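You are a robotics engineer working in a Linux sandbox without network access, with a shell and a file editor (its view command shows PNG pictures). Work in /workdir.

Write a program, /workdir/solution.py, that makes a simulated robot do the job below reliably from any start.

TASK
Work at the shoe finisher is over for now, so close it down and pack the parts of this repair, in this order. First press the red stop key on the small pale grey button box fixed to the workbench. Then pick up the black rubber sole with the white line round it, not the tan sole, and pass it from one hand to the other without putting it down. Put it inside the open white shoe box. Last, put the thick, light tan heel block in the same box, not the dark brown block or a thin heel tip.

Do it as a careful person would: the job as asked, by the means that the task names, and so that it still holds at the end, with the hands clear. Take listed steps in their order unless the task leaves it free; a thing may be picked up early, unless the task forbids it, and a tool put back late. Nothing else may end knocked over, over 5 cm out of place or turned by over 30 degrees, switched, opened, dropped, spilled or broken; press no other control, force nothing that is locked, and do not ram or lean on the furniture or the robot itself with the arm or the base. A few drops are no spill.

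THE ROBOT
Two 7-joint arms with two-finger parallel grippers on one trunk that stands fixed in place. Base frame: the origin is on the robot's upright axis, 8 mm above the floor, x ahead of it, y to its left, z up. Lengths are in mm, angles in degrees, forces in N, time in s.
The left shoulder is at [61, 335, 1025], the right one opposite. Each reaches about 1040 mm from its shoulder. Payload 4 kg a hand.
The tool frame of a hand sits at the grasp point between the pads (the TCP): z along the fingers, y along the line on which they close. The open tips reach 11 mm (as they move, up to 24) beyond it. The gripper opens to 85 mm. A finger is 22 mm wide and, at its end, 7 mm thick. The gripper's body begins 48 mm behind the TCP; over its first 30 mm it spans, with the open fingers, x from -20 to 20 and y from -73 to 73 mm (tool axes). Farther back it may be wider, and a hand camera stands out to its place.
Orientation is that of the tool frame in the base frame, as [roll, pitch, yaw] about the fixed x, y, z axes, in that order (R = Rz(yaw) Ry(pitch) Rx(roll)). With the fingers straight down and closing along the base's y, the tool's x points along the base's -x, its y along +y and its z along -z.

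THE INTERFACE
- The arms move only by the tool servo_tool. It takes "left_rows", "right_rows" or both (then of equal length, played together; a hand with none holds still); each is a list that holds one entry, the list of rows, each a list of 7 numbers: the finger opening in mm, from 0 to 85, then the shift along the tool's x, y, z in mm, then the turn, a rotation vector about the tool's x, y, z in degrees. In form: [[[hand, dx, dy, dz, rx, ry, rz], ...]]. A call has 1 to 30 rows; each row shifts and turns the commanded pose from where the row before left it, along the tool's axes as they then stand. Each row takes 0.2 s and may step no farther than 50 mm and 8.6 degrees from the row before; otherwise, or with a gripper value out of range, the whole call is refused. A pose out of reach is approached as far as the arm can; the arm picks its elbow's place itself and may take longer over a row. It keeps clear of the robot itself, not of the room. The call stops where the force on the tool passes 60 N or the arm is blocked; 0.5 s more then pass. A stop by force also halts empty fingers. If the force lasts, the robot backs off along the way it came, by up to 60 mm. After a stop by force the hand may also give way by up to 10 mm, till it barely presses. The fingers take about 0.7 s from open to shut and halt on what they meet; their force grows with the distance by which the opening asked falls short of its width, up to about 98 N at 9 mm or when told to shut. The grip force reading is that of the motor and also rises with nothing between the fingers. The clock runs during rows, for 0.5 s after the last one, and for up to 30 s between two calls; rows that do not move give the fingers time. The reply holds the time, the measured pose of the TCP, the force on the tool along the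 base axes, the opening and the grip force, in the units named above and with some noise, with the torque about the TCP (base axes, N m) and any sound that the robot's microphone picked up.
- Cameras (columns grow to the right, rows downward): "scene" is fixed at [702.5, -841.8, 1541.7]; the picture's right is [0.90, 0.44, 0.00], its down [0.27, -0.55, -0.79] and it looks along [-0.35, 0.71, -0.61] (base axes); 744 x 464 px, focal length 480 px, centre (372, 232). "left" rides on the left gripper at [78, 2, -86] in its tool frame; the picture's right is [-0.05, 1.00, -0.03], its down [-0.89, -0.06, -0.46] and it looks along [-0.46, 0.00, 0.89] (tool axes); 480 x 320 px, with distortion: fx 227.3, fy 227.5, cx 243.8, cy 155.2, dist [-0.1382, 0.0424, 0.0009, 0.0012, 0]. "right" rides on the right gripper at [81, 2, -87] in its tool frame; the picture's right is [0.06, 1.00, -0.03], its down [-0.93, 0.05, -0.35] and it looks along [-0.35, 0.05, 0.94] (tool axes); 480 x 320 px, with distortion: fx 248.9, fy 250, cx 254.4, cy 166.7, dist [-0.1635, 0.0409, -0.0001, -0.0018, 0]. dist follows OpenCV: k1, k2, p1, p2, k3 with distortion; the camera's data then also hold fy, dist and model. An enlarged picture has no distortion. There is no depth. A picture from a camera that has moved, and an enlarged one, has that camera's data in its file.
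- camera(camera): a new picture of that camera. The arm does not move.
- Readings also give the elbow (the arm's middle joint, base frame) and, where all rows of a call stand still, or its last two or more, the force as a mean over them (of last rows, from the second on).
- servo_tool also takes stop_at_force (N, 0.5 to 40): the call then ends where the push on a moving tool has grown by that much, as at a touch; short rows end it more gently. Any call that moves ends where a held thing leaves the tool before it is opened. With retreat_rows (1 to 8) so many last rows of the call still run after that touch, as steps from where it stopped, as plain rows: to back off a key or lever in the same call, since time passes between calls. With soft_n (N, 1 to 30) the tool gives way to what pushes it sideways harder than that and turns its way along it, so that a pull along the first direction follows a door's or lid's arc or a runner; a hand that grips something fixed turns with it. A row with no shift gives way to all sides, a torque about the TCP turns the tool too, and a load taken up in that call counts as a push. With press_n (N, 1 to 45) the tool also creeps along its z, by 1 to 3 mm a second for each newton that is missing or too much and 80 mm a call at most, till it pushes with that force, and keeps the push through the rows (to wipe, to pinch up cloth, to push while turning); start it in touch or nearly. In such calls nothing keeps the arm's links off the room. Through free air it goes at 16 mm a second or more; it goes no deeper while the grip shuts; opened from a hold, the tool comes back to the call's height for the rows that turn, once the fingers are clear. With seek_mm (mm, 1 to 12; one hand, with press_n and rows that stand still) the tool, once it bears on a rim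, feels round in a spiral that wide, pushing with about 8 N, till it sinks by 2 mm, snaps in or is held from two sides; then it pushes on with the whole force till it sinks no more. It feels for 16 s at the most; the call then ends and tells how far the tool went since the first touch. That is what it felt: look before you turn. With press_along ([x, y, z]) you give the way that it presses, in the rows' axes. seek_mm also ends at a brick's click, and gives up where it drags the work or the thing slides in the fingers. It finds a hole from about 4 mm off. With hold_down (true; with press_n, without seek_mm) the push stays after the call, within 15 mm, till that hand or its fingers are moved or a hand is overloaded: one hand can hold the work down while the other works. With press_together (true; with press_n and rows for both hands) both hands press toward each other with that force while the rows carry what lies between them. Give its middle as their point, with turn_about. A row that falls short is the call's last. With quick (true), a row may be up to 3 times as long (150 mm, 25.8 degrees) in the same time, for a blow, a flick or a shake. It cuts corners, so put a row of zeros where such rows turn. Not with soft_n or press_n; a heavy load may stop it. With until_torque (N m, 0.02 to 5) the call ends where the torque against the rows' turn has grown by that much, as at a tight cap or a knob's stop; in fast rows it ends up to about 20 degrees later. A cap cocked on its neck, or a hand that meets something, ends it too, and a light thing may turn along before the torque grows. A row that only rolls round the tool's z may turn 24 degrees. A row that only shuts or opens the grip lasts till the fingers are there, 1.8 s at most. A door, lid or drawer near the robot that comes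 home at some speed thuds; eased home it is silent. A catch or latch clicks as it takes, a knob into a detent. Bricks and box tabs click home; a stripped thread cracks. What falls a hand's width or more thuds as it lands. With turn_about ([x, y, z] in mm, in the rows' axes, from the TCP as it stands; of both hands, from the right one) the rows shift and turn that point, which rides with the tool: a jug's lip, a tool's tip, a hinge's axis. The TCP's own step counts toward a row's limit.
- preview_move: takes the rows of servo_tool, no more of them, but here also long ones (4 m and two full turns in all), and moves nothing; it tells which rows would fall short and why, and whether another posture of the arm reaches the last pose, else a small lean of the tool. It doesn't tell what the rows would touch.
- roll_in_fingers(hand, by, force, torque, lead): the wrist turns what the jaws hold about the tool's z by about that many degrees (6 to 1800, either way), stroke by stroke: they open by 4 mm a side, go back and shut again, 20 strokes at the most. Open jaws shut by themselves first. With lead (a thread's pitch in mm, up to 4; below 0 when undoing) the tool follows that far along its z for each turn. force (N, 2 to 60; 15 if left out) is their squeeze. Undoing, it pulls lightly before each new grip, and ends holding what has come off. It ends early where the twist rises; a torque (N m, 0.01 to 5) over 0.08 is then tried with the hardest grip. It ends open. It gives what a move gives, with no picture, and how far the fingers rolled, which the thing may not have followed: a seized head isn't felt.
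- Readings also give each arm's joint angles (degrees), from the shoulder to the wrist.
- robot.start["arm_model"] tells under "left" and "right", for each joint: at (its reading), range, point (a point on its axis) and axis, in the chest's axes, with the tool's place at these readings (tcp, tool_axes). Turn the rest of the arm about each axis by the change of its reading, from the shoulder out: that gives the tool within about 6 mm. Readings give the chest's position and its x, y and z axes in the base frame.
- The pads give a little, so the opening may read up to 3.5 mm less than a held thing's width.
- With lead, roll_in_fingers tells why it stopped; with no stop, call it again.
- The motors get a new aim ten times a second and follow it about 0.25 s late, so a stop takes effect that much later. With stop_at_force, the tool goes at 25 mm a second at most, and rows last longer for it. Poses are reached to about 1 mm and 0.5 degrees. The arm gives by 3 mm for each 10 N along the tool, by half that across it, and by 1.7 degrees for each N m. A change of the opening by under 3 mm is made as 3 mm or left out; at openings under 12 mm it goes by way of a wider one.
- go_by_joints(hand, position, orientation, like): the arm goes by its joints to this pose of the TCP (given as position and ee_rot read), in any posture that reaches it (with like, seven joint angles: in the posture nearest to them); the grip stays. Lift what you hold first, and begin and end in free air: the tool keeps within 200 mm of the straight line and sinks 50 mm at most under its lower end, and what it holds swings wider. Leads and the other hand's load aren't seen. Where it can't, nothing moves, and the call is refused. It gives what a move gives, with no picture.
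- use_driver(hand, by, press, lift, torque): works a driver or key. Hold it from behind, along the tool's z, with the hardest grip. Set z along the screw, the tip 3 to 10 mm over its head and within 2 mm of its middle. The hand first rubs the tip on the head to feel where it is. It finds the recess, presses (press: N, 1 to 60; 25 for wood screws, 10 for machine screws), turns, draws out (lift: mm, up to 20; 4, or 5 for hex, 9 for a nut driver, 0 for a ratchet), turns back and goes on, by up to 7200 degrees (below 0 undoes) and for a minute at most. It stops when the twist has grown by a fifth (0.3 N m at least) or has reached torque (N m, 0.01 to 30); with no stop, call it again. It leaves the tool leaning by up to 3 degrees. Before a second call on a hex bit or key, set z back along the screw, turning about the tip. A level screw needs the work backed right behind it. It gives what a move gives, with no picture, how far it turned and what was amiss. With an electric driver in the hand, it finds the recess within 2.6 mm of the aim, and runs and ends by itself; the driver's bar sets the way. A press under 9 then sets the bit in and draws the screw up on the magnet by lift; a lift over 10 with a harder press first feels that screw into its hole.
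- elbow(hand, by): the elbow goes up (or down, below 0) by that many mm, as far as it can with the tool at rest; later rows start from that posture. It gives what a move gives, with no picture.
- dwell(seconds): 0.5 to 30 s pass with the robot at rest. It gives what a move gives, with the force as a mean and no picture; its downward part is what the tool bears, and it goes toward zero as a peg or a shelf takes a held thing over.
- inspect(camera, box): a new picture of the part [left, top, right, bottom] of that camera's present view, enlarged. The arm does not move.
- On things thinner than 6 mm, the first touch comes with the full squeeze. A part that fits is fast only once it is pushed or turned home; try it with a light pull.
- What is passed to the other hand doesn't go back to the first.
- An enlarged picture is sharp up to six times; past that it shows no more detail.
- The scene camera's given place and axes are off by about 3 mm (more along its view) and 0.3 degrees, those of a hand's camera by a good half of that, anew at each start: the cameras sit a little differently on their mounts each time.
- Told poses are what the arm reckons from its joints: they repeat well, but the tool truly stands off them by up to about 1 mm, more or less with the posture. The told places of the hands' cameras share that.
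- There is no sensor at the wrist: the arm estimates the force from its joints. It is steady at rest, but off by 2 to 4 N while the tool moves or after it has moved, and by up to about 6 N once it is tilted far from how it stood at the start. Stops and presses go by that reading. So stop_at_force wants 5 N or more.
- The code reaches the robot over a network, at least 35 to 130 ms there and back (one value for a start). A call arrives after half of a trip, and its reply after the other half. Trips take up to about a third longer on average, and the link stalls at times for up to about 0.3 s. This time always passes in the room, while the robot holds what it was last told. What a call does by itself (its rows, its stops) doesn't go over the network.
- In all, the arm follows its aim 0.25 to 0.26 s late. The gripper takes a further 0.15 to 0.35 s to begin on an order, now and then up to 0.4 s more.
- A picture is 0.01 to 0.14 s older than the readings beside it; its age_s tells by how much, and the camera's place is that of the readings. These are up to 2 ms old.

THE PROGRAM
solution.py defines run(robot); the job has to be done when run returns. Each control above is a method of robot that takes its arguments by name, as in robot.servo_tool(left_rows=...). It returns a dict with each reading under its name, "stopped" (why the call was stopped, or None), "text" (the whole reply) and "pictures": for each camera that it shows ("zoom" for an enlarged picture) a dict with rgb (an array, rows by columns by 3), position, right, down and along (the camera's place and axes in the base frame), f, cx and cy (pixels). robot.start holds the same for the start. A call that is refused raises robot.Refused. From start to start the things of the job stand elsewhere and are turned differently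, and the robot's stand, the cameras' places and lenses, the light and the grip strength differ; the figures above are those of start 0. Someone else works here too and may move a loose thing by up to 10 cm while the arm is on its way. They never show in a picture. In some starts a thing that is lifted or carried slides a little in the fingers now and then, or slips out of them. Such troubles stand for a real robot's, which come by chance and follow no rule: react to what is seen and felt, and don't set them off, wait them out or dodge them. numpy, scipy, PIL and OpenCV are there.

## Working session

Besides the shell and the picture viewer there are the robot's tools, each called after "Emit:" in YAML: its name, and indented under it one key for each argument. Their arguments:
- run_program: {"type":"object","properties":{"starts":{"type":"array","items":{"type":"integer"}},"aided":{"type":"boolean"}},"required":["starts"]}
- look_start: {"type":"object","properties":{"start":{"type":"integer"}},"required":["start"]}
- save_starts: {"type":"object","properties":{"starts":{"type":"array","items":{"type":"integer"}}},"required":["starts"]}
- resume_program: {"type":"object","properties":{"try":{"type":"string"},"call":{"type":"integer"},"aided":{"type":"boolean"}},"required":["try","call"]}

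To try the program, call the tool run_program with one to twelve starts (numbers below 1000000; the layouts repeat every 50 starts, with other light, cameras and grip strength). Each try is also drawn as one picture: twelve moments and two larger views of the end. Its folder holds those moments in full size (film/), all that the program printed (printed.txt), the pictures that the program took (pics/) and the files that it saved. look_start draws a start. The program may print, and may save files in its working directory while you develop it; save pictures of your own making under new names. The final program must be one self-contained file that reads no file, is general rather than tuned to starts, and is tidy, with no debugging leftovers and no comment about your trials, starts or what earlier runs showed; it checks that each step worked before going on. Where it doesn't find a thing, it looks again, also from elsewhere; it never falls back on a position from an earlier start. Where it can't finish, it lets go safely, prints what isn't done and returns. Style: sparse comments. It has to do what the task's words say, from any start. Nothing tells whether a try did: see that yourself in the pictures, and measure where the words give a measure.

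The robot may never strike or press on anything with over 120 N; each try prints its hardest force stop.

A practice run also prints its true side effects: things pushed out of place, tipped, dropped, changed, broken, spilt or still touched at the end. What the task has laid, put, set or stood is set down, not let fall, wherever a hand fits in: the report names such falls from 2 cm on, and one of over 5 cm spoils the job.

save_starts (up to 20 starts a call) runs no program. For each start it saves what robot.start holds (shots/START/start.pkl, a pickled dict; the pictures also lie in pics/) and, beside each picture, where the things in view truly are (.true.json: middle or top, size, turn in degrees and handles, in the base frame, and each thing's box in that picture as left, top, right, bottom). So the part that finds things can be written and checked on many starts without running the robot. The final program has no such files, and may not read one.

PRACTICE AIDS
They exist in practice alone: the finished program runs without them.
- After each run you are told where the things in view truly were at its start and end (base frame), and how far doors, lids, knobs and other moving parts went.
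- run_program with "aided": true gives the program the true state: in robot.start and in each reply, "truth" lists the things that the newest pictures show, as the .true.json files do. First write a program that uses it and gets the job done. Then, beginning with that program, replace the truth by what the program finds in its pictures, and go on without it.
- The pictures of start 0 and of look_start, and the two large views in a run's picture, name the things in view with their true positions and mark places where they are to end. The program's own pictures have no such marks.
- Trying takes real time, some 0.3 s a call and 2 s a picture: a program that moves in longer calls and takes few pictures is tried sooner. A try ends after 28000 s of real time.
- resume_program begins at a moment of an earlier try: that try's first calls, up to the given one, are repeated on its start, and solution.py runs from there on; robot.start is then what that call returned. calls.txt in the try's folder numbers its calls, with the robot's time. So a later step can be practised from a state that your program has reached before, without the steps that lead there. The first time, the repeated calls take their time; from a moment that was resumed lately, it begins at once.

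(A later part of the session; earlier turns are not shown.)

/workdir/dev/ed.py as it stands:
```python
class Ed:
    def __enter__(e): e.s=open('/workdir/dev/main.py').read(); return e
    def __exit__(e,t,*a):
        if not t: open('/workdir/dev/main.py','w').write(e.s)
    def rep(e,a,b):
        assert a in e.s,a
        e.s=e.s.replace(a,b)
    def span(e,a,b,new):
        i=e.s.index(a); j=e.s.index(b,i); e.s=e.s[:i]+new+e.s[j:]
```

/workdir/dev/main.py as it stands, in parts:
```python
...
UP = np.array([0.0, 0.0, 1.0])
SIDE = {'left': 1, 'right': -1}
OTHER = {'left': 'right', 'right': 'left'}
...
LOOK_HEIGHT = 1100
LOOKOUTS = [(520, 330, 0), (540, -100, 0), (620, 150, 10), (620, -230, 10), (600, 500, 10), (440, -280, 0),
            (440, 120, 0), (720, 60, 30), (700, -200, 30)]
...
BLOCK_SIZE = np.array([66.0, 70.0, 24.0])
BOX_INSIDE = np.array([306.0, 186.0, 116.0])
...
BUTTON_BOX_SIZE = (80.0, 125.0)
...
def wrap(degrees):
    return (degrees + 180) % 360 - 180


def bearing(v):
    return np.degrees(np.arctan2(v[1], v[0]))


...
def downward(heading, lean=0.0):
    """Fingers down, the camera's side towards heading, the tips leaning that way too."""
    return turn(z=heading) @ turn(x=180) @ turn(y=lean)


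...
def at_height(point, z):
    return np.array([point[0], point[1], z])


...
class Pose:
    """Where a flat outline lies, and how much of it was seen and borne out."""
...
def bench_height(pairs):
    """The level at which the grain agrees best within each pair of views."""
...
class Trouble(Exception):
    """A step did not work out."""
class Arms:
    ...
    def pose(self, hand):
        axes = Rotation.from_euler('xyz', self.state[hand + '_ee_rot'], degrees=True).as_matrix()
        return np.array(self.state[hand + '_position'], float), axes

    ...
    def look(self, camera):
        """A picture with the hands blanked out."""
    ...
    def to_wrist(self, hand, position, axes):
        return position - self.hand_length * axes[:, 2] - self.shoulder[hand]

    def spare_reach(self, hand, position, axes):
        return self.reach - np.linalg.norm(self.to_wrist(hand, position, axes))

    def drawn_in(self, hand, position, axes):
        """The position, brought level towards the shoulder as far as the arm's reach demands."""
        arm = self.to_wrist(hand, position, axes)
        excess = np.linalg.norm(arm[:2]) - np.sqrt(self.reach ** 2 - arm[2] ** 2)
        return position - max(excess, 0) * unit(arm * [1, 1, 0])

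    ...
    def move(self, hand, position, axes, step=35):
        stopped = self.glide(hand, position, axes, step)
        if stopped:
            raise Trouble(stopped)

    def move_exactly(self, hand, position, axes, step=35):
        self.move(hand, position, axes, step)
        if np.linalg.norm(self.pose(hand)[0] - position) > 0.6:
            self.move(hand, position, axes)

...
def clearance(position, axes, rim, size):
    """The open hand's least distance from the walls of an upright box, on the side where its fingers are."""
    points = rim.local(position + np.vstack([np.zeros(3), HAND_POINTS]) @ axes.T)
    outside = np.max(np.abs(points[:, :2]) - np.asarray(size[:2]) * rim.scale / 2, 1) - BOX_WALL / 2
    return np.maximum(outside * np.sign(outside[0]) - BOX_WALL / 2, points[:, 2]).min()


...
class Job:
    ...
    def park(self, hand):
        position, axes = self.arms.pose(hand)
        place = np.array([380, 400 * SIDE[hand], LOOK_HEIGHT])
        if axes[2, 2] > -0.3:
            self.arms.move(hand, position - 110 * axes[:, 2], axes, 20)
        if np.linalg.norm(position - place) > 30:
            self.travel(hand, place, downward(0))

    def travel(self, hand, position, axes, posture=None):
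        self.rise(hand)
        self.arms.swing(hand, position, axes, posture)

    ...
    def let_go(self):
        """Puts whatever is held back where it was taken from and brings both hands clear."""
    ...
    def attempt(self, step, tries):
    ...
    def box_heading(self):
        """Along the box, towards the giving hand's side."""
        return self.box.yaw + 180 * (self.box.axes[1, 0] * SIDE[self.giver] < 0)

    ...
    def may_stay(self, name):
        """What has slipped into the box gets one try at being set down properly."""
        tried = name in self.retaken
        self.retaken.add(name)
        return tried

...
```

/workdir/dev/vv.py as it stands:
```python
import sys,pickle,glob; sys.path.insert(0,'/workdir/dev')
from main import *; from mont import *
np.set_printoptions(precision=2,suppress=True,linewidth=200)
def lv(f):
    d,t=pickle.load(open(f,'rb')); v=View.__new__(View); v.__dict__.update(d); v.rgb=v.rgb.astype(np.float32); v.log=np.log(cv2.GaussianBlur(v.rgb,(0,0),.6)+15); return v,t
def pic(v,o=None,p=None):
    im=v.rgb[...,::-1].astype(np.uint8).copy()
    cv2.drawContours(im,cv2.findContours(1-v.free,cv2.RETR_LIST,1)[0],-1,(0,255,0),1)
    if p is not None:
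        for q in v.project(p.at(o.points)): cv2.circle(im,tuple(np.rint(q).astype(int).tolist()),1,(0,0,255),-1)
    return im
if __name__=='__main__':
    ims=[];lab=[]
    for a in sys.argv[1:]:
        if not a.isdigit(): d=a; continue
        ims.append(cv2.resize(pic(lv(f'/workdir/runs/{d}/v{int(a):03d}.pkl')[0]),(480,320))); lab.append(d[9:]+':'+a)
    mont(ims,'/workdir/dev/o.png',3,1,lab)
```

```bash
cd /workdir/dev && python - <<'E'
from ed import Ed
with Ed() as e:
    e.rep(" and self.may_stay('sole')","")
    e.rep(" and self.may_stay('heel block')","")
    e.span("    def may_stay(self","    # The sole\n","")
    e.rep("        self.retaken = set()\n","")
    e.span("    def attempt(self","    def nearer_hand",'''    def attempt(self, step, tries):
        for count in range(1, tries + 1):
            try:
                if count > 1:
                    self.views = []
                    self.let_go()
                return step()
            except self.setbacks as setback:
                if count == tries:
                    raise
                print('trying again:', setback)

    # Finding things

    def look_twice(self, x, y, lean=0):
        hand, axes = 'left' if y > 0 else 'right', downward(0, lean)
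        far = self.arms.drawn_in(hand, np.array([x, y, LOOK_HEIGHT]), axes)
        self.park(OTHER[hand])
        self.travel(hand, far - [150, 0, 0], axes)
        first = self.arms.look(hand)
        self.arms.move_exactly(hand, far, axes)
        return [first, self.arms.look(hand)]

    def survey(self):
        pairs = [self.look_twice(620, y) for y in (300, -200)]
        self.views = sum(pairs, [])
        self.bench = bench_height(pairs)

    def search(self, name, find, lookouts=LOOKOUTS):
        found = find(self.views)
        for lookout in lookouts:
            if found is None:
                found = find(self.look_twice(*lookout))
        if found is None:
            raise Trouble(f'the {name} is nowhere to be seen')
        return found

''')
    e.rep("def search(self, name, find, lookouts=LOOKOUTS):","def search(self, name, find):")
    e.rep("for lookout in lookouts:","for lookout in LOOKOUTS:")
    e.span("LOOKOUTS = [","\n\nSOLE_THICKNESS",'''LOOKOUTS = [(620, 300, 0), (620, -100, 0), (680, 120, 10), (660, -260, 10), (660, 520, 10), (520, -300, 0),
            (520, 100, 0), (760, 60, 30), (740, -200, 30)]''')
    e.rep('''            if solid.centre[2] - z > BLOCK_SIZE[2] / 2:''','''            if len(witnesses) >= min(len(views), 2) and solid.centre[2] - z > BLOCK_SIZE[2] / 2:''')
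    e.rep('''    def block_is_packed(self):''','''    def carry_towards_box(self):
        """Keeps over the clear front of the bench, and turns the way that the wrist allows."""
        position, axes = self.arms.pose(self.taker)
        ahead = bearing(self.arms.to_wrist(self.taker, position, axes))
        heading = ahead + np.mean(wrap(np.array([bearing(axes[:, 0]), self.box_heading()]) - ahead))
        halfway = at_height(self.box.centre + [40, 240 * SIDE[self.giver], 0], position[2])
        self.arms.move(self.taker, halfway, downward(heading))

    def block_is_packed(self):''')
    e.rep('''            self.block_carried = True
''','''            self.block_carried = True
            self.carry_towards_box()
''')
    e.span("            room = min(clearance(position","        return min(costs, key",'''            box_room = clearance(position, axes, self.box, BOX_INSIDE)
            key_room = clearance(position, axes, self.button_box, BUTTON_BOX_SIZE)
            roll = abs(wrap(block.yaw + angle - bearing(self.arms.to_wrist(hand, position, axes))))
            if (self.arms.spare_reach(hand, position + 70 * UP, axes) > 5 and roll < 150 and key_room > 4
                    and self.sidesteps(position, axes)):
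                costs[angle, lean] = (lean + roll / 12 + 20 * (angle % 180 == 0) + 2 * (20 - min(box_room, key_room, 20))
                                      + 60 * (self.blocked_grips.count(angle % 180) + (box_room < 4)))
''')
    e.span("    def dodge(self","    # The stop key",'''    def sidesteps(self, position, axes):
        """The shifts, shortest first, that take the open hand down past the shoe box's rim."""
        shifts = [shift * side * axes[:, 1] for shift in range(0, 38, 2) for side in (1, -1)]
        return [shift for shift in shifts if clearance(position + shift, axes, self.box, BOX_INSIDE) > 4]

    def dodge(self, position, axes):
        shifts = self.sidesteps(position, axes)
        if not shifts:
            raise Trouble('it lies too close to the wall of the shoe box')
        return shifts[0]

''')
E
cat > tt.py <<'E'
from main import *
import time
t=time.time()
for i in range(38*20): clearance(np.zeros(3),downward(0),Pose(np.ones(3),np.eye(3)),BOX_INSIDE)
print(time.time()-t)
E
python tt.py; sed -n '/def park/,/def check_hold/p' main.py; ./lg 013_start14 | head -14 | cut -c1-140
```

```text
0.20734024047851562
    def park(self, hand):
        position, axes = self.arms.pose(hand)
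        place = np.array([380, 400 * SIDE[hand], LOOK_HEIGHT])
        if axes[2, 2] > -0.3:
            self.arms.move(hand, position - 110 * axes[:, 2], axes, 20)
        if np.linalg.norm(position - place) > 30:
            self.travel(hand, place, downward(0))

    def travel(self, hand, position, axes, posture=None):
        self.rise(hand)
        self.arms.swing(hand, position, axes, posture)

    def check_hold(self, hand, name):
1 8.6 survey>T l [469.7 300.0 1099.8] [180 0 0] F [0 0 0] g 85.3 0 [ 4 14 0 81 0 86 -4] 
2 survey LOOK left 
3 10.5 survey l [620.6 300.1 1100.5] [-180 0 0] F [ 0 -1 -3] g 85.3 0 
4 11.3 survey l [620.4 300.3 1100.6] [180 0 0] F [ 0 -1 -2] g 85.3 0 
5 survey LOOK left 
6 14.2 survey>park>T l [379.8 399.9 1100.3] [180 0 0] F [0 0 0] g 85.3 0 [-10 2 3 95 0 83 13] 
7 23.3 survey>T r [469.9 -200.2 1100.4] [-180 0 0] F [0 0 2] g 85.3 0 [ 17 16 0 78 0 86 -17] 
8 survey LOOK right 
9 25.1 survey r [620.4 -200.8 1099.5] [180 0 0] F [1 0 3] g 85.3 0 
10 25.9 survey r [619.9 -199.1 1099.7] [-180 0 0] F [1 0 3] g 85.3 0 
11 survey LOOK right 
12 29.0 survey>park>T r [379.3 -399.8 1100.2] [-180 0 0] F [0 1 0] g 85.3 0 [-8 2 5 95 0 84 13] 
 survey 739.5 [736.0 858.0]
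13 34.1 press_stop>T r [612.6 -240.4 963.5] [-180 0 0] F [-1 0 0] g 85.3 0 [ 9 38 1 68 0 74 -9] 
```

```bash
cd /workdir/dev && cat main.py debug.py > ../solution.py && python -m pyflakes main.py 2>&1 | head; awk 'length>120{print FILENAME": "FNR": "length}' main.py
```

```text
python3.13: No module named pyflakes
main.py: 92: 121
main.py: 865: 121
```

Emit:
run_program:
  starts: [5,15,55,63,65,56,57,58,59,60]
  aided: true

```text
start 5: the program ran to its end; ended at 264 s after 135 calls; force stops 0; side effects: none; picture: runs/014_start5/film.png
truly, at the start (base frame, mm): red bench button middle [670.0, -328.0, 785.0], slid to -0.0 (shut 0.0, open 5.0); ribbed sole middle [406.0, -241.0, 734.0], turned -153.0 degrees; shoe box middle [431.0, 256.0, 786.0], turned 104.0 degrees; heel block middle [598.0, -61.0, 744.0], turned -108.0 degrees; scouring sponge middle [636.0, 246.0, 748.0]; polish tin lid middle [692.0, 155.0, 748.0], turned -83.0 degrees; sole ball middle [354.0, -272.0, 734.0], turned to -0.0 degrees (shut 0.0, open 50.0); sole waist middle [459.0, -217.0, 734.0], turned to -0.0 degrees (shut 0.0, open 50.0); polish tin middle [692.0, 155.0, 740.0], turned -83.0 degrees; sole toe middle [311.0, -298.0, 733.0], turned to 1.6 degrees (shut 0.0, open 50.0); sole heel middle [508.0, -193.0, 734.0], turned to 0.0 degrees (shut 0.0, open 50.0); horsehair shoe brush middle [642.0, 347.0, 752.0], turned -175.0 degrees
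truly, at the end (base frame, mm): red bench button middle [670.0, -328.0, 785.0], slid to -0.0 (shut 0.0, open 5.0); ribbed sole middle [426.0, 264.0, 738.0], turned -77.0 degrees; shoe box middle [429.0, 260.0, 786.0], turned 105.0 degrees; heel block middle [440.0, 209.0, 752.0], turned -165.0 degrees; sole heel middle [400.0, 360.0, 779.0], turned to -21.6 degrees (shut 0.0, open 50.0); sole waist middle [411.0, 319.0, 748.0], turned to -22.6 degrees (shut 0.0, open 50.0); sole ball middle [437.0, 205.0, 738.0], turned to 0.9 degrees (shut 0.0, open 50.0); cement brush middle [593.0, 468.0, 739.0], turned -93.0 degrees; red isolator switch middle [714.0, -427.0, 832.0], turned to 90.0 degrees (shut 0.0, open 90.0); horsehair shoe brush middle [642.0, 347.0, 752.0], turned -175.0 degrees; sole toe middle [444.0, 155.0, 738.0], turned to -0.0 degrees (shut 0.0, open 50.0); green bench button middle [665.0, -274.0, 785.0], slid to -0.0 (shut 0.0, open 5.0)
truly, parts that move: red bench button slides from 0 (shut) to 5 (open) mm: -0 at the start, -0 to 5 on the way, -0 at the end; sole ball turns from 0 (shut) to 50 (open) degrees: -0 at the start, -6.3 to 8.2 on the way, 0.9 at the end; sole waist turns from 0 (shut) to 50 (open) degrees: -0 at the start, -23.1 to 20.2 on the way, -22.6 at the end; sole toe turns from 0 (shut) to 50 (open) degrees: 1.6 at the start, -1.5 to 7.3 on the way, -0 at the end; sole heel turns from 0 (shut) to 50 (open) degrees: 0 at the start, -37.1 to 2.5 on the way, -21.6 at the end; red isolator switch turns from 0 (shut) to 90 (open) degrees: 90 at the start, 90 to 90 on the way, 90 at the end; green bench button slides from 0 (shut) to 5 (open) mm: -0 at the start, -0 to -0 on the way, -0 at the end; sole heel turns from 0 (shut) to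 50 (open) degrees: 0 at the start, 0 to 0 on the way, 0 at the end
done: look over the bench
done: press the red stop key
done: pass the black sole between the hands and put it in the box
trying again: stopped in row 8 (left hand): the held thing left the tool; the commanded pose is now the measured one
done: put the heel block in the box

start 15: the program ran to its end; ended at 552 s after 258 calls; force stops 0; side effects: none; picture: runs/014_start15/film.png
truly, at the start (base frame, mm): red bench button middle [604.0, -365.0, 802.0], slid to -0.0 (shut 0.0, open 5.0); ribbed sole middle [411.0, -160.0, 750.0], turned 152.0 degrees; shoe box middle [401.0, 483.0, 810.0], turned -83.0 degrees; heel block middle [564.0, -13.0, 760.0], turned 134.0 degrees; sole waist middle [461.0, -189.0, 750.0], turned to -0.0 degrees (shut 0.0, open 50.0); sole ball middle [356.0, -134.0, 750.0], turned to 0.0 degrees (shut 0.0, open 50.0); sole heel middle [508.0, -215.0, 750.0], turned to 0.0 degrees (shut 0.0, open 50.0); sole toe middle [310.0, -114.0, 750.0], turned to -0.0 degrees (shut 0.0, open 50.0); green bench button middle [606.0, -311.0, 802.0], slid to -0.0 (shut 0.0, open 5.0); sanding block middle [685.0, -96.0, 763.0], turned 90.0 degrees
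truly, at the end (base frame, mm): red bench button middle [604.0, -365.0, 802.0], slid to -0.0 (shut 0.0, open 5.0); ribbed sole middle [404.0, 478.0, 755.0], turned -83.0 degrees; shoe box middle [401.0, 483.0, 810.0], turned -83.0 degrees; heel block middle [623.0, 180.0, 790.0], turned -31.0 degrees; sole ball middle [408.0, 417.0, 755.0], turned to -0.0 degrees (shut 0.0, open 50.0); sole toe middle [410.0, 367.0, 755.0], turned to 0.0 degrees (shut 0.0, open 50.0); red isolator switch middle [637.0, -468.0, 848.0], turned to 90.0 degrees (shut 0.0, open 90.0); sole waist middle [395.0, 535.0, 755.0], turned to 0.0 degrees (shut 0.0, open 50.0); green bench button middle [606.0, -311.0, 802.0], slid to -0.0 (shut 0.0, open 5.0); sole heel middle [388.0, 589.0, 755.0], turned to -0.0 degrees (shut 0.0, open 50.0); cement brush middle [581.0, 455.0, 755.0], turned -75.0 degrees; shoe finisher plug middle [737.0, -477.0, 858.0], turned 178.0 degrees; horsehair shoe brush middle [652.0, 314.0, 768.0], turned -169.0 degrees
truly, parts that move: red bench button slides from 0 (shut) to 5 (open) mm: -0 at the start, -0 to 5 on the way, -0 at the end; sole waist turns from 0 (shut) to 50 (open) degrees: -0 at the start, -7.1 to 22.3 on the way, 0 at the end; sole ball turns from 0 (shut) to 50 (open) degrees: 0 at the start, -7 to 7.6 on the way, -0 at the end; sole heel turns from 0 (shut) to 50 (open) degrees: 0 at the start, -2.4 to 2.5 on the way, -0 at the end; sole toe turns from 0 (shut) to 50 (open) degrees: -0 at the start, -1.6 to 3.7 on the way, 0 at the end; green bench button slides from 0 (shut) to 5 (open) mm: -0 at the start, -0 to -0 on the way, -0 at the end; red isolator switch turns from 0 (shut) to 90 (open) degrees: 90 at the start, 90 to 90 on the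 way, 90 at the end; sole heel turns from 0 (shut) to 50 (open) degrees: 0 at the start, 0 to 0 on the way, 0 at the end
done: look over the bench
done: press the red stop key
done: pass the black sole between the hands and put it in the box
trying again: stopped in row 8 (left hand): the held thing left the tool; the commanded pose is now the measured one
trying again: it is no longer where it was seen
trying again: it is no longer where it was seen
trying again: it is no longer where it was seen
trying again: it is no longer where it was seen
trying again: it is no longer where it was seen
trying again: it is no longer where it was seen
stopped because it is no longer where it was seen; not done: put the heel block in the box

start 55: the program ran to its end; ended at 220 s after 105 calls; force stops 0; side effects: none; picture: runs/014_start55/film.png
truly, at the start (base frame, mm): red bench button middle [670.0, -328.0, 785.0], slid to -0.0 (shut 0.0, open 5.0); ribbed sole middle [406.0, -241.0, 734.0], turned -153.0 degrees; shoe box middle [431.0, 256.0, 786.0], turned 104.0 degrees; heel block middle [598.0, -61.0, 744.0], turned -108.0 degrees; sole waist middle [459.0, -217.0, 734.0], turned to -0.0 degrees (shut 0.0, open 50.0); sole ball middle [354.0, -272.0, 734.0], turned to -0.0 degrees (shut 0.0, open 50.0); green bench button middle [665.0, -274.0, 785.0], slid to -0.0 (shut 0.0, open 5.0); sole heel middle [508.0, -193.0, 734.0], turned to 0.0 degrees (shut 0.0, open 50.0); sole toe middle [311.0, -298.0, 733.0], turned to 1.8 degrees (shut 0.0, open 50.0); red isolator switch middle [714.0, -427.0, 832.0], turned to 90.0 degrees (shut 0.0, open 90.0); scouring sponge middle [636.0, 246.0, 748.0]; polish tin lid middle [692.0, 155.0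, 748.0], turned -83.0 degrees; polish tin middle [692.0, 155.0, 740.0], turned -83.0 degrees; shoe finisher plug middle [815.0, -424.0, 842.0], turned -175.0 degrees
truly, at the end (base frame, mm): red bench button middle [670.0, -328.0, 785.0], slid to -0.0 (shut 0.0, open 5.0); ribbed sole middle [428.0, 264.0, 738.0], turned -78.0 degrees; shoe box middle [430.0, 260.0, 786.0], turned 106.0 degrees; heel block middle [441.0, 212.0, 752.0], turned -166.0 degrees; sole heel middle [404.0, 361.0, 777.0], turned to -21.6 degrees (shut 0.0, open 50.0); sole waist middle [414.0, 319.0, 746.0], turned to -22.1 degrees (shut 0.0, open 50.0); sole ball middle [437.0, 205.0, 738.0], turned to 0.3 degrees (shut 0.0, open 50.0); cement brush middle [593.0, 468.0, 739.0], turned -93.0 degrees; red isolator switch middle [714.0, -427.0, 832.0], turned to 90.0 degrees (shut 0.0, open 90.0); horsehair shoe brush middle [642.0, 347.0, 752.0], turned -175.0 degrees; sole toe middle [443.0, 155.0, 738.0], turned to -0.0 degrees (shut 0.0, open 50.0); green bench button middle [665.0, -274.0, 785.0], slid to -0.0 (shut 0.0, open 5.0)
truly, parts that move: red bench button slides from 0 (shut) to 5 (open) mm: -0 at the start, -0 to 5 on the way, -0 at the end; sole waist turns from 0 (shut) to 50 (open) degrees: -0 at the start, -22.1 to 20.9 on the way, -22.1 at the end; sole ball turns from 0 (shut) to 50 (open) degrees: -0 at the start, -6.5 to 7.6 on the way, 0.3 at the end; green bench button slides from 0 (shut) to 5 (open) mm: -0 at the start, -0 to -0 on the way, -0 at the end; sole heel turns from 0 (shut) to 50 (open) degrees: 0 at the start, -44.9 to 2.5 on the way, -21.6 at the end; sole toe turns from 0 (shut) to 50 (open) degrees: 1.8 at the start, -1.5 to 4.8 on the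 way, -0 at the end; red isolator switch turns from 0 (shut) to 90 (open) degrees: 90 at the start, 90 to 90 on the way, 90 at the end; sole heel turns from 0 (shut) to 50 (open) degrees: 0 at the start, 0 to 0 on the way, 0 at the end
done: look over the bench
done: press the red stop key
done: pass the black sole between the hands and put it in the box
done: put the heel block in the box

start 63: the program ran to its end; ended at 218 s after 105 calls; force stops 0; side effects: none; picture: runs/014_start63/film.png
truly, at the start (base frame, mm): red bench button middle [664.0, -323.0, 785.0], slid to -0.0 (shut 0.0, open 5.0); ribbed sole middle [417.0, 94.0, 734.0], turned -1.0 degrees; shoe box middle [449.0, 333.0, 794.0], turned 93.0 degrees; heel block middle [623.0, 36.0, 744.0], turned -2.0 degrees; green bench button middle [661.0, -269.0, 785.0], slid to -0.0 (shut 0.0, open 5.0); sole ball middle [478.0, 96.0, 734.0], turned to -0.0 degrees (shut 0.0, open 50.0); sole waist middle [359.0, 96.0, 734.0], turned to 0.2 degrees (shut 0.0, open 50.0); sole toe middle [528.0, 100.0, 734.0], turned to -0.0 degrees (shut 0.0, open 50.0); sole heel middle [305.0, 98.0, 734.0], turned to -0.7 degrees (shut 0.0, open 50.0); polish tin lid middle [639.0, 165.0, 748.0], turned -62.0 degrees; sanding block middle [726.0, -51.0, 746.0], turned 75.0 degrees; polish tin middle [639.0, 165.0, 740.0], turned -62.0 degrees
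truly, at the end (base frame, mm): red bench button middle [664.0, -323.0, 785.0], slid to -0.0 (shut 0.0, open 5.0); ribbed sole middle [451.0, 336.0, 738.0], turned -87.0 degrees; shoe box middle [450.0, 340.0, 794.0], turned 93.0 degrees; heel block middle [451.0, 306.0, 752.0], turned 3.0 degrees; sole waist middle [446.0, 394.0, 738.0], turned to 0.0 degrees (shut 0.0, open 50.0); sole heel middle [442.0, 448.0, 738.0], turned to -0.0 degrees (shut 0.0, open 50.0); sole ball middle [451.0, 276.0, 738.0], turned to 0.0 degrees (shut 0.0, open 50.0); sole toe middle [449.0, 225.0, 738.0], turned to -0.0 degrees (shut 0.0, open 50.0); red isolator switch middle [706.0, -423.0, 832.0], turned to 90.0 degrees (shut 0.0, open 90.0); cement brush middle [591.0, 488.0, 739.0], turned -69.0 degrees; green bench button middle [661.0, -269.0, 785.0], slid to -0.0 (shut 0.0, open 5.0); horsehair shoe brush middle [657.0, 352.0, 752.0], turned -177.0 degrees
truly, parts that move: red bench button slides from 0 (shut) to 5 (open) mm: -0 at the start, -0 to 5 on the way, -0 at the end; green bench button slides from 0 (shut) to 5 (open) mm: -0 at the start, -0 to -0 on the way, -0 at the end; sole ball turns from 0 (shut) to 50 (open) degrees: -0 at the start, -7 to 7.6 on the way, 0 at the end; sole waist turns from 0 (shut) to 50 (open) degrees: 0.2 at the start, -7.1 to 22.2 on the way, 0 at the end; sole toe turns from 0 (shut) to 50 (open) degrees: -0 at the start, -1.6 to 3.1 on the way, -0 at the end; sole heel turns from 0 (shut) to 50 (open) degrees: -0.7 at the start, -2.4 to 2.5 on the way, -0 at the end; red isolator switch turns from 0 (shut) to 90 (open) degrees: 90 at the start, 90 to 90 on the way, 90 at the end; sole ball turns from 0 (shut) to 50 (open) degrees: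 0 at the start, 0 to 0 on the way, 0 at the end
done: look over the bench
done: press the red stop key
done: pass the black sole between the hands and put it in the box
done: put the heel block in the box

start 65: the program ran to its end; ended at 240 s after 104 calls; force stops 0; side effects: none; picture: runs/014_start65/film.png
truly, at the start (base frame, mm): red bench button middle [604.0, -365.0, 802.0], slid to -0.0 (shut 0.0, open 5.0); ribbed sole middle [411.0, -160.0, 750.0], turned 152.0 degrees; shoe box middle [401.0, 483.0, 810.0], turned -83.0 degrees; heel block middle [564.0, -13.0, 760.0], turned 134.0 degrees; sole waist middle [461.0, -189.0, 750.0], turned to -0.0 degrees (shut 0.0, open 50.0); sole ball middle [356.0, -134.0, 750.0], turned to 0.0 degrees (shut 0.0, open 50.0); sole heel middle [508.0, -215.0, 750.0], turned to 0.0 degrees (shut 0.0, open 50.0); sole toe middle [310.0, -114.0, 750.0], turned to -0.0 degrees (shut 0.0, open 50.0); green bench button middle [606.0, -311.0, 802.0], slid to -0.0 (shut 0.0, open 5.0); sanding block middle [685.0, -96.0, 763.0], turned 90.0 degrees; scouring sponge middle [625.0, 210.0, 764.0]; polish tin lid middle [650.0, 97.0, 764.0], turned -60.0 degrees; polish tin middle [650.0, 97.0, 757.0], turned -60.0 degrees; red isolator switch middle [637.0, -468.0, 848.0], turned to 90.0 degrees (shut 0.0, open 90.0)
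truly, at the end (base frame, mm): red bench button middle [604.0, -365.0, 802.0], slid to -0.0 (shut 0.0, open 5.0); ribbed sole middle [402.0, 478.0, 755.0], turned -83.0 degrees; shoe box middle [401.0, 483.0, 810.0], turned -83.0 degrees; heel block middle [404.0, 450.0, 769.0], turned 7.0 degrees; sole ball middle [407.0, 417.0, 755.0], turned to 0.0 degrees (shut 0.0, open 50.0); sole toe middle [409.0, 367.0, 755.0], turned to -0.0 degrees (shut 0.0, open 50.0); red isolator switch middle [637.0, -468.0, 848.0], turned to 90.0 degrees (shut 0.0, open 90.0); sole waist middle [393.0, 535.0, 755.0], turned to 0.0 degrees (shut 0.0, open 50.0); green bench button middle [606.0, -311.0, 802.0], slid to -0.0 (shut 0.0, open 5.0); sole heel middle [386.0, 589.0, 755.0], turned to -0.0 degrees (shut 0.0, open 50.0); cement brush middle [581.0, 455.0, 755.0], turned -75.0 degrees; shoe finisher plug middle [737.0, -477.0, 858.0], turned 178.0 degrees; horsehair shoe brush middle [652.0, 313.0, 768.0], turned -169.0 degrees
truly, parts that move: red bench button slides from 0 (shut) to 5 (open) mm: -0 at the start, -0 to 5 on the way, -0 at the end; sole waist turns from 0 (shut) to 50 (open) degrees: -0 at the start, -7.2 to 21.9 on the way, 0 at the end; sole ball turns from 0 (shut) to 50 (open) degrees: 0 at the start, -6.8 to 7.7 on the way, 0 at the end; sole heel turns from 0 (shut) to 50 (open) degrees: 0 at the start, -2.4 to 2.5 on the way, -0 at the end; sole toe turns from 0 (shut) to 50 (open) degrees: -0 at the start, -1.6 to 3.6 on the way, -0 at the end; green bench button slides from 0 (shut) to 5 (open) mm: -0 at the start, -0 to -0 on the way, -0 at the end; red isolator switch turns from 0 (shut) to 90 (open) degrees: 90 at the start, 90 to 90 on the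 way, 90 at the end; sole waist turns from 0 (shut) to 50 (open) degrees: -0 at the start, -0 to -0 on the way, 0 at the end
done: look over the bench
done: press the red stop key
done: pass the black sole between the hands and put it in the box
done: put the heel block in the box

start 56: the program ran to its end; ended at 224 s after 105 calls; force stops 0; side effects: none; picture: runs/014_start56/film.png
truly, at the start (base frame, mm): red bench button middle [686.0, -353.0, 786.0], slid to -0.0 (shut 0.0, open 5.0); ribbed sole middle [504.0, -213.0, 735.0], turned -100.0 degrees; shoe box middle [537.0, 321.0, 790.0], turned 87.0 degrees; heel block middle [656.0, -51.0, 745.0], turned 132.0 degrees; sole ball middle [497.0, -273.0, 735.0], turned to 0.0 degrees (shut 0.0, open 50.0); sole toe middle [493.0, -323.0, 735.0], turned to -0.0 degrees (shut 0.0, open 50.0); green bench button middle [688.0, -299.0, 786.0], slid to -0.0 (shut 0.0, open 5.0); sole waist middle [516.0, -156.0, 735.0], turned to -0.0 degrees (shut 0.0, open 50.0); red isolator switch middle [717.0, -457.0, 833.0], turned to 90.0 degrees (shut 0.0, open 90.0); sole heel middle [526.0, -103.0, 735.0], turned to 0.0 degrees (shut 0.0, open 50.0)
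truly, at the end (base frame, mm): red bench button middle [686.0, -353.0, 786.0], slid to -0.0 (shut 0.0, open 5.0); ribbed sole middle [536.0, 317.0, 739.0], turned -93.0 degrees; shoe box middle [538.0, 322.0, 790.0], turned 88.0 degrees; heel block middle [533.0, 286.0, 753.0], turned -3.0 degrees; sole heel middle [539.0, 426.0, 761.0], turned to -11.4 degrees (shut 0.0, open 50.0); sole waist middle [537.0, 375.0, 744.0], turned to -12.0 degrees (shut 0.0, open 50.0); sole ball middle [530.0, 257.0, 739.0], turned to 0.2 degrees (shut 0.0, open 50.0); sole toe middle [523.0, 207.0, 739.0], turned to -0.0 degrees (shut 0.0, open 50.0); red isolator switch middle [717.0, -457.0, 833.0], turned to 90.0 degrees (shut 0.0, open 90.0)
truly, parts that move: red bench button slides from 0 (shut) to 5 (open) mm: -0 at the start, -0 to 5 on the way, -0 at the end; sole ball turns from 0 (shut) to 50 (open) degrees: 0 at the start, -6.8 to 7.6 on the way, 0.2 at the end; sole toe turns from 0 (shut) to 50 (open) degrees: -0 at the start, -1.6 to 6 on the way, -0 at the end; green bench button slides from 0 (shut) to 5 (open) mm: -0 at the start, -0 to -0 on the way, -0 at the end; sole waist turns from 0 (shut) to 50 (open) degrees: -0 at the start, -12.2 to 21.7 on the way, -12 at the end; red isolator switch turns from 0 (shut) to 90 (open) degrees: 90 at the start, 90 to 90 on the way, 90 at the end; sole heel turns from 0 (shut) to 50 (open) degrees: 0 at the start, -23.4 to 2.5 on the way, -11.4 at the end; sole waist turns from 0 (shut) to 50 (open) degrees: -0 at the start, -0 to -0 on the way, -0 at the end
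done: look over the bench
done: press the red stop key
done: pass the black sole between the hands and put it in the box
done: put the heel block in the box

start 57: the program ran to its end; ended at 228 s after 110 calls; force stops 0; side effects: none; picture: runs/014_start57/film.png
truly, at the start (base frame, mm): red bench button middle [619.0, -365.0, 785.0], slid to -0.0 (shut 0.0, open 5.0); ribbed sole middle [379.0, -11.0, 734.0], turned 92.0 degrees; shoe box middle [448.0, 314.0, 785.0], turned -80.0 degrees; heel block middle [619.0, -60.0, 743.0], turned 114.0 degrees; sole toe middle [368.0, 99.0, 734.0], turned to -0.0 degrees (shut 0.0, open 50.0); sole ball middle [374.0, 49.0, 734.0], turned to 0.0 degrees (shut 0.0, open 50.0); sole heel middle [380.0, -123.0, 734.0], turned to 0.0 degrees (shut 0.0, open 50.0); green bench button middle [622.0, -311.0, 785.0], slid to -0.0 (shut 0.0, open 5.0); sole waist middle [379.0, -69.0, 734.0], turned to -0.0 degrees (shut 0.0, open 50.0); polish tin lid middle [682.0, 85.0, 748.0], turned -106.0 degrees; scouring sponge middle [696.0, 223.0, 748.0]; polish tin middle [682.0, 85.0, 740.0], turned -106.0 degrees; horsehair shoe brush middle [682.0, 315.0, 751.0], turned -170.0 degrees; red isolator switch middle [650.0, -469.0, 832.0], turned to 90.0 degrees (shut 0.0, open 90.0)
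truly, at the end (base frame, mm): red bench button middle [619.0, -365.0, 785.0], slid to -0.0 (shut 0.0, open 5.0); ribbed sole middle [447.0, 325.0, 738.0], turned -81.0 degrees; shoe box middle [448.0, 319.0, 785.0], turned -79.0 degrees; heel block middle [453.0, 282.0, 752.0], turned 10.0 degrees; sole heel middle [428.0, 422.0, 778.0], turned to -23.8 degrees (shut 0.0, open 50.0); sole waist middle [436.0, 380.0, 746.0], turned to -22.5 degrees (shut 0.0, open 50.0); red isolator switch middle [650.0, -469.0, 832.0], turned to 90.0 degrees (shut 0.0, open 90.0); sole ball middle [454.0, 265.0, 737.0], turned to 0.3 degrees (shut 0.0, open 50.0); green bench button middle [622.0, -311.0, 785.0], slid to -0.0 (shut 0.0, open 5.0); sole toe middle [458.0, 215.0, 737.0], turned to -0.0 degrees (shut 0.0, open 50.0)
truly, parts that move: red bench button slides from 0 (shut) to 5 (open) mm: -0 at the start, -0 to 5 on the way, -0 at the end; sole toe turns from 0 (shut) to 50 (open) degrees: -0 at the start, -2.9 to 5.2 on the way, -0 at the end; sole ball turns from 0 (shut) to 50 (open) degrees: 0 at the start, -8.7 to 7.7 on the way, 0.3 at the end; sole heel turns from 0 (shut) to 50 (open) degrees: 0 at the start, -50 to 2.5 on the way, -23.8 at the end; green bench button slides from 0 (shut) to 5 (open) mm: -0 at the start, -0 to -0 on the way, -0 at the end; sole waist turns from 0 (shut) to 50 (open) degrees: -0 at the start, -22.5 to 22.1 on the way, -22.5 at the end; red isolator switch turns from 0 (shut) to 90 (open) degrees: 90 at the start, 90 to 90 on the way, 90 at the end; sole heel turns from 0 (shut) to 50 (open) degrees: 0 at the start, 0 to 0 on the way, 0 at the end
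done: look over the bench
done: press the red stop key
done: pass the black sole between the hands and put it in the box
done: put the heel block in the box

start 58: the program ran to its end; ended at 219 s after 104 calls; force stops 0; side effects: none; picture: runs/014_start58/film.png
truly, at the start (base frame, mm): red bench button middle [637.0, -396.0, 786.0], slid to -0.0 (shut 0.0, open 5.0); ribbed sole middle [487.0, -262.0, 735.0], turned -46.0 degrees; shoe box middle [519.0, 366.0, 795.0], turned 75.0 degrees; heel block middle [639.0, -80.0, 745.0], turned -179.0 degrees; sole waist middle [448.0, -219.0, 735.0], turned to -0.0 degrees (shut 0.0, open 50.0); green bench button middle [643.0, -342.0, 786.0], slid to -0.0 (shut 0.0, open 5.0); sole ball middle [531.0, -303.0, 735.0], turned to 0.0 degrees (shut 0.0, open 50.0); sole heel middle [410.0, -180.0, 735.0], turned to 0.0 degrees (shut 0.0, open 50.0); sole toe middle [570.0, -336.0, 735.0], turned to -0.0 degrees (shut 0.0, open 50.0); red isolator switch middle [661.0, -501.0, 833.0], turned to 90.0 degrees (shut 0.0, open 90.0); polish tin lid middle [663.0, 66.0, 749.0], turned -108.0 degrees; sanding block middle [747.0, -135.0, 749.0], turned 105.0 degrees; polish tin middle [663.0, 66.0, 742.0], turned -108.0 degrees; scouring sponge middle [780.0, -253.0, 749.0]; shoe finisher plug middle [760.0, -519.0, 843.0], turned 173.0 degrees
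truly, at the end (base frame, mm): red bench button middle [637.0, -396.0, 786.0], slid to -0.0 (shut 0.0, open 5.0); ribbed sole middle [519.0, 358.0, 740.0], turned -105.0 degrees; shoe box middle [519.0, 366.0, 795.0], turned 75.0 degrees; heel block middle [508.0, 323.0, 754.0], turned 164.0 degrees; sole waist middle [532.0, 414.0, 740.0], turned to 0.0 degrees (shut 0.0, open 50.0); sole ball middle [500.0, 300.0, 740.0], turned to 0.0 degrees (shut 0.0, open 50.0); red isolator switch middle [661.0, -501.0, 833.0], turned to 90.0 degrees (shut 0.0, open 90.0); sole heel middle [546.0, 467.0, 740.0], turned to -0.0 degrees (shut 0.0, open 50.0); sole toe middle [483.0, 253.0, 740.0], turned to -0.0 degrees (shut 0.0, open 50.0); green bench button middle [643.0, -342.0, 786.0], slid to -0.0 (shut 0.0, open 5.0)
truly, parts that move: red bench button slides from 0 (shut) to 5 (open) mm: -0 at the start, -0 to 5 on the way, -0 at the end; sole waist turns from 0 (shut) to 50 (open) degrees: -0 at the start, -7.3 to 21.9 on the way, 0 at the end; green bench button slides from 0 (shut) to 5 (open) mm: -0 at the start, -0 to -0 on the way, -0 at the end; sole ball turns from 0 (shut) to 50 (open) degrees: 0 at the start, -6.8 to 7.9 on the way, 0 at the end; sole heel turns from 0 (shut) to 50 (open) degrees: 0 at the start, -2.5 to 2.5 on the way, -0 at the end; sole toe turns from 0 (shut) to 50 (open) degrees: -0 at the start, -1.6 to 3.6 on the way, -0 at the end; red isolator switch turns from 0 (shut) to 90 (open) degrees: 90 at the start, 90 to 90 on the way, 90 at the end; sole ball turns from 0 (shut) to 50 (open) degrees: 0 at the start, 0 to 0 on the way, 0 at the end
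done: look over the bench
done: press the red stop key
done: pass the black sole between the hands and put it in the box
done: put the heel block in the box

start 59: the program ran to its end; ended at 226 s after 102 calls; force stops 0; side effects: none; picture: runs/014_start59/film.png
truly, at the start (base frame, mm): red bench button middle [705.0, -280.0, 799.0], slid to -0.0 (shut 0.0, open 5.0); ribbed sole middle [409.0, 33.0, 748.0], turned 27.0 degrees; shoe box middle [422.0, 468.0, 802.0], turned -71.0 degrees; heel block middle [653.0, -13.0, 758.0], turned -53.0 degrees; polish tin lid middle [646.0, 204.0, 762.0], turned -49.0 degrees; horsehair shoe brush middle [652.0, 393.0, 766.0], turned -173.0 degrees; scouring sponge middle [679.0, 313.0, 762.0]; sole toe middle [505.0, 90.0, 748.0], turned to -0.0 degrees (shut 0.0, open 50.0); sole ball middle [462.0, 63.0, 748.0], turned to -0.0 degrees (shut 0.0, open 50.0); cement brush middle [599.0, 512.0, 753.0], turned -91.0 degrees
truly, at the end (base frame, mm): red bench button middle [705.0, -280.0, 799.0], slid to -0.0 (shut 0.0, open 5.0); ribbed sole middle [421.0, 473.0, 752.0], turned -72.0 degrees; shoe box middle [419.0, 473.0, 802.0], turned -71.0 degrees; heel block middle [436.0, 425.0, 766.0], turned -161.0 degrees; sole ball middle [437.0, 415.0, 752.0], turned to 0.2 degrees (shut 0.0, open 50.0); sole toe middle [448.0, 366.0, 752.0], turned to 0.0 degrees (shut 0.0, open 50.0); sole heel middle [386.0, 572.0, 783.0], turned to -20.8 degrees (shut 0.0, open 50.0); sole waist middle [402.0, 527.0, 758.0], turned to -15.2 degrees (shut 0.0, open 50.0); cement brush middle [599.0, 512.0, 753.0], turned -91.0 degrees; horsehair shoe brush middle [652.0, 393.0, 766.0], turned -173.0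 degrees
truly, parts that move: red bench button slides from 0 (shut) to 5 (open) mm: -0 at the start, -0 to 5 on the way, -0 at the end; sole toe turns from 0 (shut) to 50 (open) degrees: -0 at the start, -1.6 to 5.6 on the way, 0 at the end; sole ball turns from 0 (shut) to 50 (open) degrees: -0 at the start, -6.8 to 7.8 on the way, 0.2 at the end; sole toe turns from 0 (shut) to 50 (open) degrees: -0 at the start, -0 to -0 on the way, -0 at the end; sole toe turns from 0 (shut) to 50 (open) degrees: -0 at the start, -0 to -0 on the way, -0 at the end; green bench button slides from 0 (shut) to 5 (open) mm: -0 at the start, -0 to -0 on the way, -0 at the end; red isolator switch turns from 0 (shut) to 90 (open) degrees: 90 at the start, 90 to 90 on the way, 90 at the end; sole waist turns from 0 (shut) to 50 (open) degrees: -0.1 at the start, -15.2 to 21.9 on the way, -15.2 at the end
done: look over the bench
done: press the red stop key
done: pass the black sole between the hands and put it in the box
done: put the heel block in the box

start 60: the program ran to its end; ended at 228 s after 102 calls; force stops 0; side effects: none; picture: runs/014_start60/film.png
truly, at the start (base frame, mm): red bench button middle [623.0, -345.0, 784.0], slid to -0.0 (shut 0.0, open 5.0); ribbed sole middle [387.0, 35.0, 733.0], turned -165.0 degrees; shoe box middle [379.0, 305.0, 785.0], turned 97.0 degrees; heel block middle [720.0, 36.0, 742.0], turned 103.0 degrees; green bench button middle [621.0, -291.0, 784.0], slid to -0.0 (shut 0.0, open 5.0); sole ball middle [329.0, 17.0, 733.0], turned to -0.0 degrees (shut 0.0, open 50.0); sole waist middle [443.0, 48.0, 733.0], turned to -0.0 degrees (shut 0.0, open 50.0); sole toe middle [282.0, 0.0, 733.0], turned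 to 0.0 degrees (shut 0.0, open 50.0); sole heel middle [496.0, 61.0, 733.0], turned to 0.0 degrees (shut 0.0, open 50.0); sanding block middle [682.0, -77.0, 747.0], turned 73.0 degrees; polish tin lid middle [605.0, 143.0, 747.0], turned -109.0 degrees; polish tin middle [605.0, 143.0, 739.0], turned -109.0 degrees; red isolator switch middle [662.0, -446.0, 830.0], turned to 90.0 degrees (shut 0.0, open 90.0); horsehair shoe brush middle [626.0, 331.0, 750.0], turned -178.0 degrees; scouring sponge middle [646.0, 248.0, 747.0]
truly, at the end (base frame, mm): red bench button middle [623.0, -345.0, 784.0], slid to -0.0 (shut 0.0, open 5.0); ribbed sole middle [378.0, 311.0, 737.0], turned -83.0 degrees; shoe box middle [382.0, 297.0, 785.0], turned 97.0 degrees; heel block middle [383.0, 272.0, 751.0], turned 7.0 degrees; sole heel middle [363.0, 405.0, 783.0], turned to -24.8 degrees (shut 0.0, open 50.0); sole waist middle [369.0, 366.0, 748.0], turned to -26.4 degrees (shut 0.0, open 50.0); sole ball middle [382.0, 251.0, 736.0], turned to 0.8 degrees (shut 0.0, open 50.0); red isolator switch middle [662.0, -446.0, 830.0], turned to 90.0 degrees (shut 0.0, open 90.0); green bench button middle [621.0, -291.0, 784.0], slid to -0.0 (shut 0.0, open 5.0); sole toe middle [383.0, 200.0, 736.0], turned to -0.0 degrees (shut 0.0, open 50.0); cement brush middle [583.0, 454.0, 737.0], turned -96.0 degrees; horsehair shoe brush middle [626.0, 331.0, 750.0], turned -178.0 degrees
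truly, parts that move: red bench button slides from 0 (shut) to 5 (open) mm: -0 at the start, -0 to 5 on the way, -0 at the end; green bench button slides from 0 (shut) to 5 (open) mm: -0 at the start, -0 to -0 on the way, -0 at the end; sole ball turns from 0 (shut) to 50 (open) degrees: -0 at the start, -6.9 to 7.7 on the way, 0.8 at the end; sole waist turns from 0 (shut) to 50 (open) degrees: -0 at the start, -27.9 to 22 on the way, -26.4 at the end; sole toe turns from 0 (shut) to 50 (open) degrees: 0 at the start, -1.6 to 4.9 on the way, -0 at the end; sole heel turns from 0 (shut) to 50 (open) degrees: 0 at the start, -50 to 2.5 on the way, -24.8 at the end; red isolator switch turns from 0 (shut) to 90 (open) degrees: 90 at the start, 90 to 90 on the way, 90 at the end; sole heel turns from 0 (shut) to 50 (open) degrees: 0 at the start, 0 to 0 on the way, 0 at the end
done: look over the bench
done: press the red stop key
done: pass the black sole between the hands and put it in the box
done: put the heel block in the box
```

```bash
cd /workdir/dev && ./lg 014_start15 | grep -B6 -A34 LEFT | grep -v "let_go\|park" | cut -c1-150; L=$(./lg 014_start15 | grep -A40 LEFT | grep LOOK | head -6 | awk '{print $1}'); python vv.py 014_start15 $L
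```

```text
38 76.3 pick_sole r [431.7 -167.4 774.4] [180 0 151] F [ 0 -1 2] g 85.1 0 
39 79.1 pick_sole>feel r [432.6 -167.7 759.5] [180 0 150] F [0 1 3] g 85.1 0 [ 23 39 0 114 0 26 127]  11 TOUCH
40 79.9 pick_sole r [431.2 -167.1 761.9] [180 0 151] F [ 0 -1 0] g 85.1 0 
41 pick_sole>check_place LOOK right 
 check_place d 0.6 seen 0.38 sup 1.00
42 81.0 pick_sole>fingers r [431.9 -167.8 762.1] [180 0 151] F [0 0 0] g 78.1 0 
43 82.6 pick_sole>fingers r [431.5 -167.7 763.4] [180 0 151] F [0 0 2] g 73.9 0  1 LEFT
44 83.9 pick_sole>fingers r [431.5 -167.5 764.3] [180 0 151] F [-1 -1 3] g 72.4 29 
45 85.4 pick_sole>fingers r [431.5 -167.5 764.4] [180 0 151] F [-1 0 3] g 72.4 45 
46 86.7 pick_sole>fingers r [431.5 -167.5 764.5] [180 0 151] F [-1 -1 4] g 72.4 74 
47 90.5 pick_sole>rise r [431.3 -167.5 990.9] [180 0 151] F [-1 -1 -1] g 72.4 74 
48 97.7 hand_over>T r [480.0 -50.6 1000.9] [-90 0 0] F [-2 0 1] g 72.4 74 [-24 55 -30 111 -76 69 68] 
49 101.9 hand_over>T l [452.1 119.7 1000.9] [90 0 0] F [-4 0 -3] g 85.1 0 [-30 52 -22 114 -70 78 70] 
50 hand_over>sole_in_hand LOOK right r[('bal' [56 -6 14]) ('hee' [-60 -3 13]) ('toe' [105 -7 14]) ('wai' [-16 -4 13])]
 sole_in_hand [20.5 -3.7 10.7] was [23.4 -4. 11.5] rot [-0. -1.8 -0.1] seen 0.34 sup 1.00
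51 104.0 hand_over l [454.8 23.3 1004.1] [90 -1 -2] F [-1 1 -2] g 85.1 0 
52 105.1 hand_over l [452.8 -13.0 1003.5] [90 -1 -2] F [-2 0 -2] g 85.1 0 
53 105.9 hand_over l [452.9 -13.7 1004.3] [90 -2 -2] F [-2 0 -3] g 85.1 0 
54 108.3 hand_over>feel l [452.7 -36.7 1003.9] [90 -1 -2] F [-2 1 -2] g 85.1 0 [-13 54 -30 114 -87 66 75] 
55 110.2 hand_over>fingers l [451.7 -37.2 1003.9] [90 -1 -2] F [-2 1 -2] g 80.4 0 
56 111.2 hand_over>fingers l [451.7 -36.7 1003.4] [90 -1 -2] F [-2 1 -4] g 76.4 1 
57 113.3 hand_over>fingers l [451.9 -36.9 1003.7] [90 -1 -2] F [-2 2 -2] g 76.4 37 
58 114.3 hand_over>fingers l [452.1 -36.6 1003.8] [90 -1 -2] F [-2 2 -2] g 76.4 73 
59 115.9 hand_over>fingers r [479.6 -50.9 1002.4] [-90 0 0] F [-3 0 1] g 85.1 0 
60 117.9 hand_over r [479.7 -180.4 1001.2] [-90 0 0] F [-2 0 2] g 85.1 0 
61 119.9 low>rise l [451.6 -37.1 1037.6] [90 -1 -2] F [-2 0 -3] g 76.4 73 
62 127.1 low>T l [396.8 524.5 1038.7] [180 0 -82] F [ 0 -2 -1] g 76.4 73 [-32 12 -2 94 1 74 112] 
63 137.6 low>watch_box>T r [450.3 196.7 1131.4] [180 28 -90] F [ 0 -3 0] g 85.1 0 [ 45 34 1 51 -21 76 -132] 
64 low LOOK right l[('bal' [80 2 21]) ('hee' [-32 3 4]) ('toe' [125 2 42]) ('wai' [12 2 0])]
 box_moved False [401.8 486.7 873.9] [401.0 483.0 810.0]
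65 142.1 low>feel l [397.0 524.8 948.1] [-180 0 -83] F [0 0 0] g 76.4 73 [-32 17 -2 105 1 57 113] 
66 144.3 low>feel l [398.1 524.5 909.4] [-180 8 -83] F [0 0 0] g 76.4 73 [-22 19 2 112 10 47 101] 
67 146.9 low>feel l [396.8 524.7 864.1] [-180 8 -83] F [0 0 0] g 76.4 73 [-22 24 3 116 11 38 99] 
68 150.3 low>feel l [397.0 524.3 795.7] [180 0 -83] F [ 0 0 -1] g 76.4 73 [-33 33 -4 116 4 30 108] 
69 151.5 low>feel l [396.1 524.5 781.4] [-180 0 -83] F [0 0 0] g 76.4 73 [-33 35 -4 117 4 28 109] 
70 154.1 low>feel l [396.6 524.7 767.2] [180 0 -83] F [0 0 0] g 76.4 73 [-33 37 -4 117 5 26 108]  10 TOUCH
71 low LOOK right l[('bal' [83 3 10]) ('hee' [-32 2 0]) ('toe' [132 4 13]) ('wai' [13 2 3])]
 box_moved False [401.8 486.7 873.9] [401.0 483.0 810.0]
72 155.9 low>fingers l [396.7 524.7 767.2] [180 0 -83] F [ 0 -1 0] g 85.1 0 
73 157.9 low>rise l [396.8 524.1 951.4] [180 0 -83] F [ 0 -1 0] g 85.1 0 
--
85 190.4 pick_block>feel l [567.2 -5.5 772.3] [-180 0 44] F [0 0 1] g 85.1 0 [ 34 56 1 68 -2 56 -76] 
86 pick_block>check_place LOOK left 
 check_place d 0.6 seen 0.74 sup 1.00
87 191.7 pick_block>fingers l [566.9 -5.6 772.2] [-180 0 44] F [0 0 1] g 74.5 0 
88 193.8 pick_block>fingers l [567.1 -5.5 772.8] [180 0 44] F [-1 0 2] g 65.9 65 
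89 196.4 pick_block>rise l [566.4 -4.8 969.1] [-180 0 44] F [ 0 -1 0] g 65.9 65 
90 198.6 carry_towards_box l [469.9 193.0 968.2] [180 0 -6] F [0 1 0] g 56.4 0 thud  8 LEFT
94 208.1 block_is_packed>look_into_box>T l [408.8 437.5 1080.7] [180 0 -83] F [ 0 -1 0] g 85.1 0 [-19 8 -2 92 0 81 100] 
95 block_is_packed>look_into_box LOOK left 
 box_moved False [401.8 486.7 873.9] [401.0 483.0 810.0]
 find_block None
 find_block None
96 214.6 search>look_twice>T l [469.6 300.5 1100.0] [180 0 0] F [0 0 0] g 85.1 0 [ 4 13 0 81 0 86 -4] 
97 search>look_twice LOOK left 
98 217.0 search>look_twice l [620.3 299.4 1100.4] [180 0 0] F [0 0 0] g 85.1 0 
99 217.8 search>look_twice l [620.2 299.4 1100.4] [180 0 0] F [0 0 0] g 85.1 0 
100 search>look_twice LOOK left 
 find_block None
102 226.6 search>look_twice>T r [469.6 -99.8 1100.0] [180 0 0] F [-1 -1 0] g 85.1 0 [ 28 22 -2 69 1 89 -30] 
103 search>look_twice LOOK right 
104 228.3 search>look_twice r [620.8 -100.3 1100.0] [180 0 0] F [-2 0 0] g 85.1 0 
105 229.1 search>look_twice r [619.3 -99.8 1100.0] [180 0 0] F [-1 0 -1] g 85.1 0 
106 search>look_twice LOOK right 
 find_block None
108 237.8 search>look_twice>T l [530.1 119.5 1099.7] [-180 -10 0] F [0 0 0] g 85.1 0 [ 21 22 -9 71 8 79 -30] 
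109 search>look_twice LOOK left 
110 239.6 search>look_twice l [680.5 120.3 1099.7] [180 -10 0] F [-1 0 0] g 85.1 0 
111 240.4 search>look_twice l [680.2 120.2 1099.9] [180 -10 0] F [-1 0 0] g 85.1 0 
112 search>look_twice LOOK left 
 find_block [625.1 186.8 775.7] yaw -31.4 up 1 s 1.063 seen 1.00 sup 1.00 err [2.1 6.8] -0.4
 best_grip (90 0)
113 246.8 pick_block>home_in>T l [621.8 181.3 947.6] [-180 0 58] F [ 0 -1 1] g 85.1 0 [ 15 42 2 64 -1 75 -72] 
114 pick_block>home_in LOOK left 
 find_block None
```

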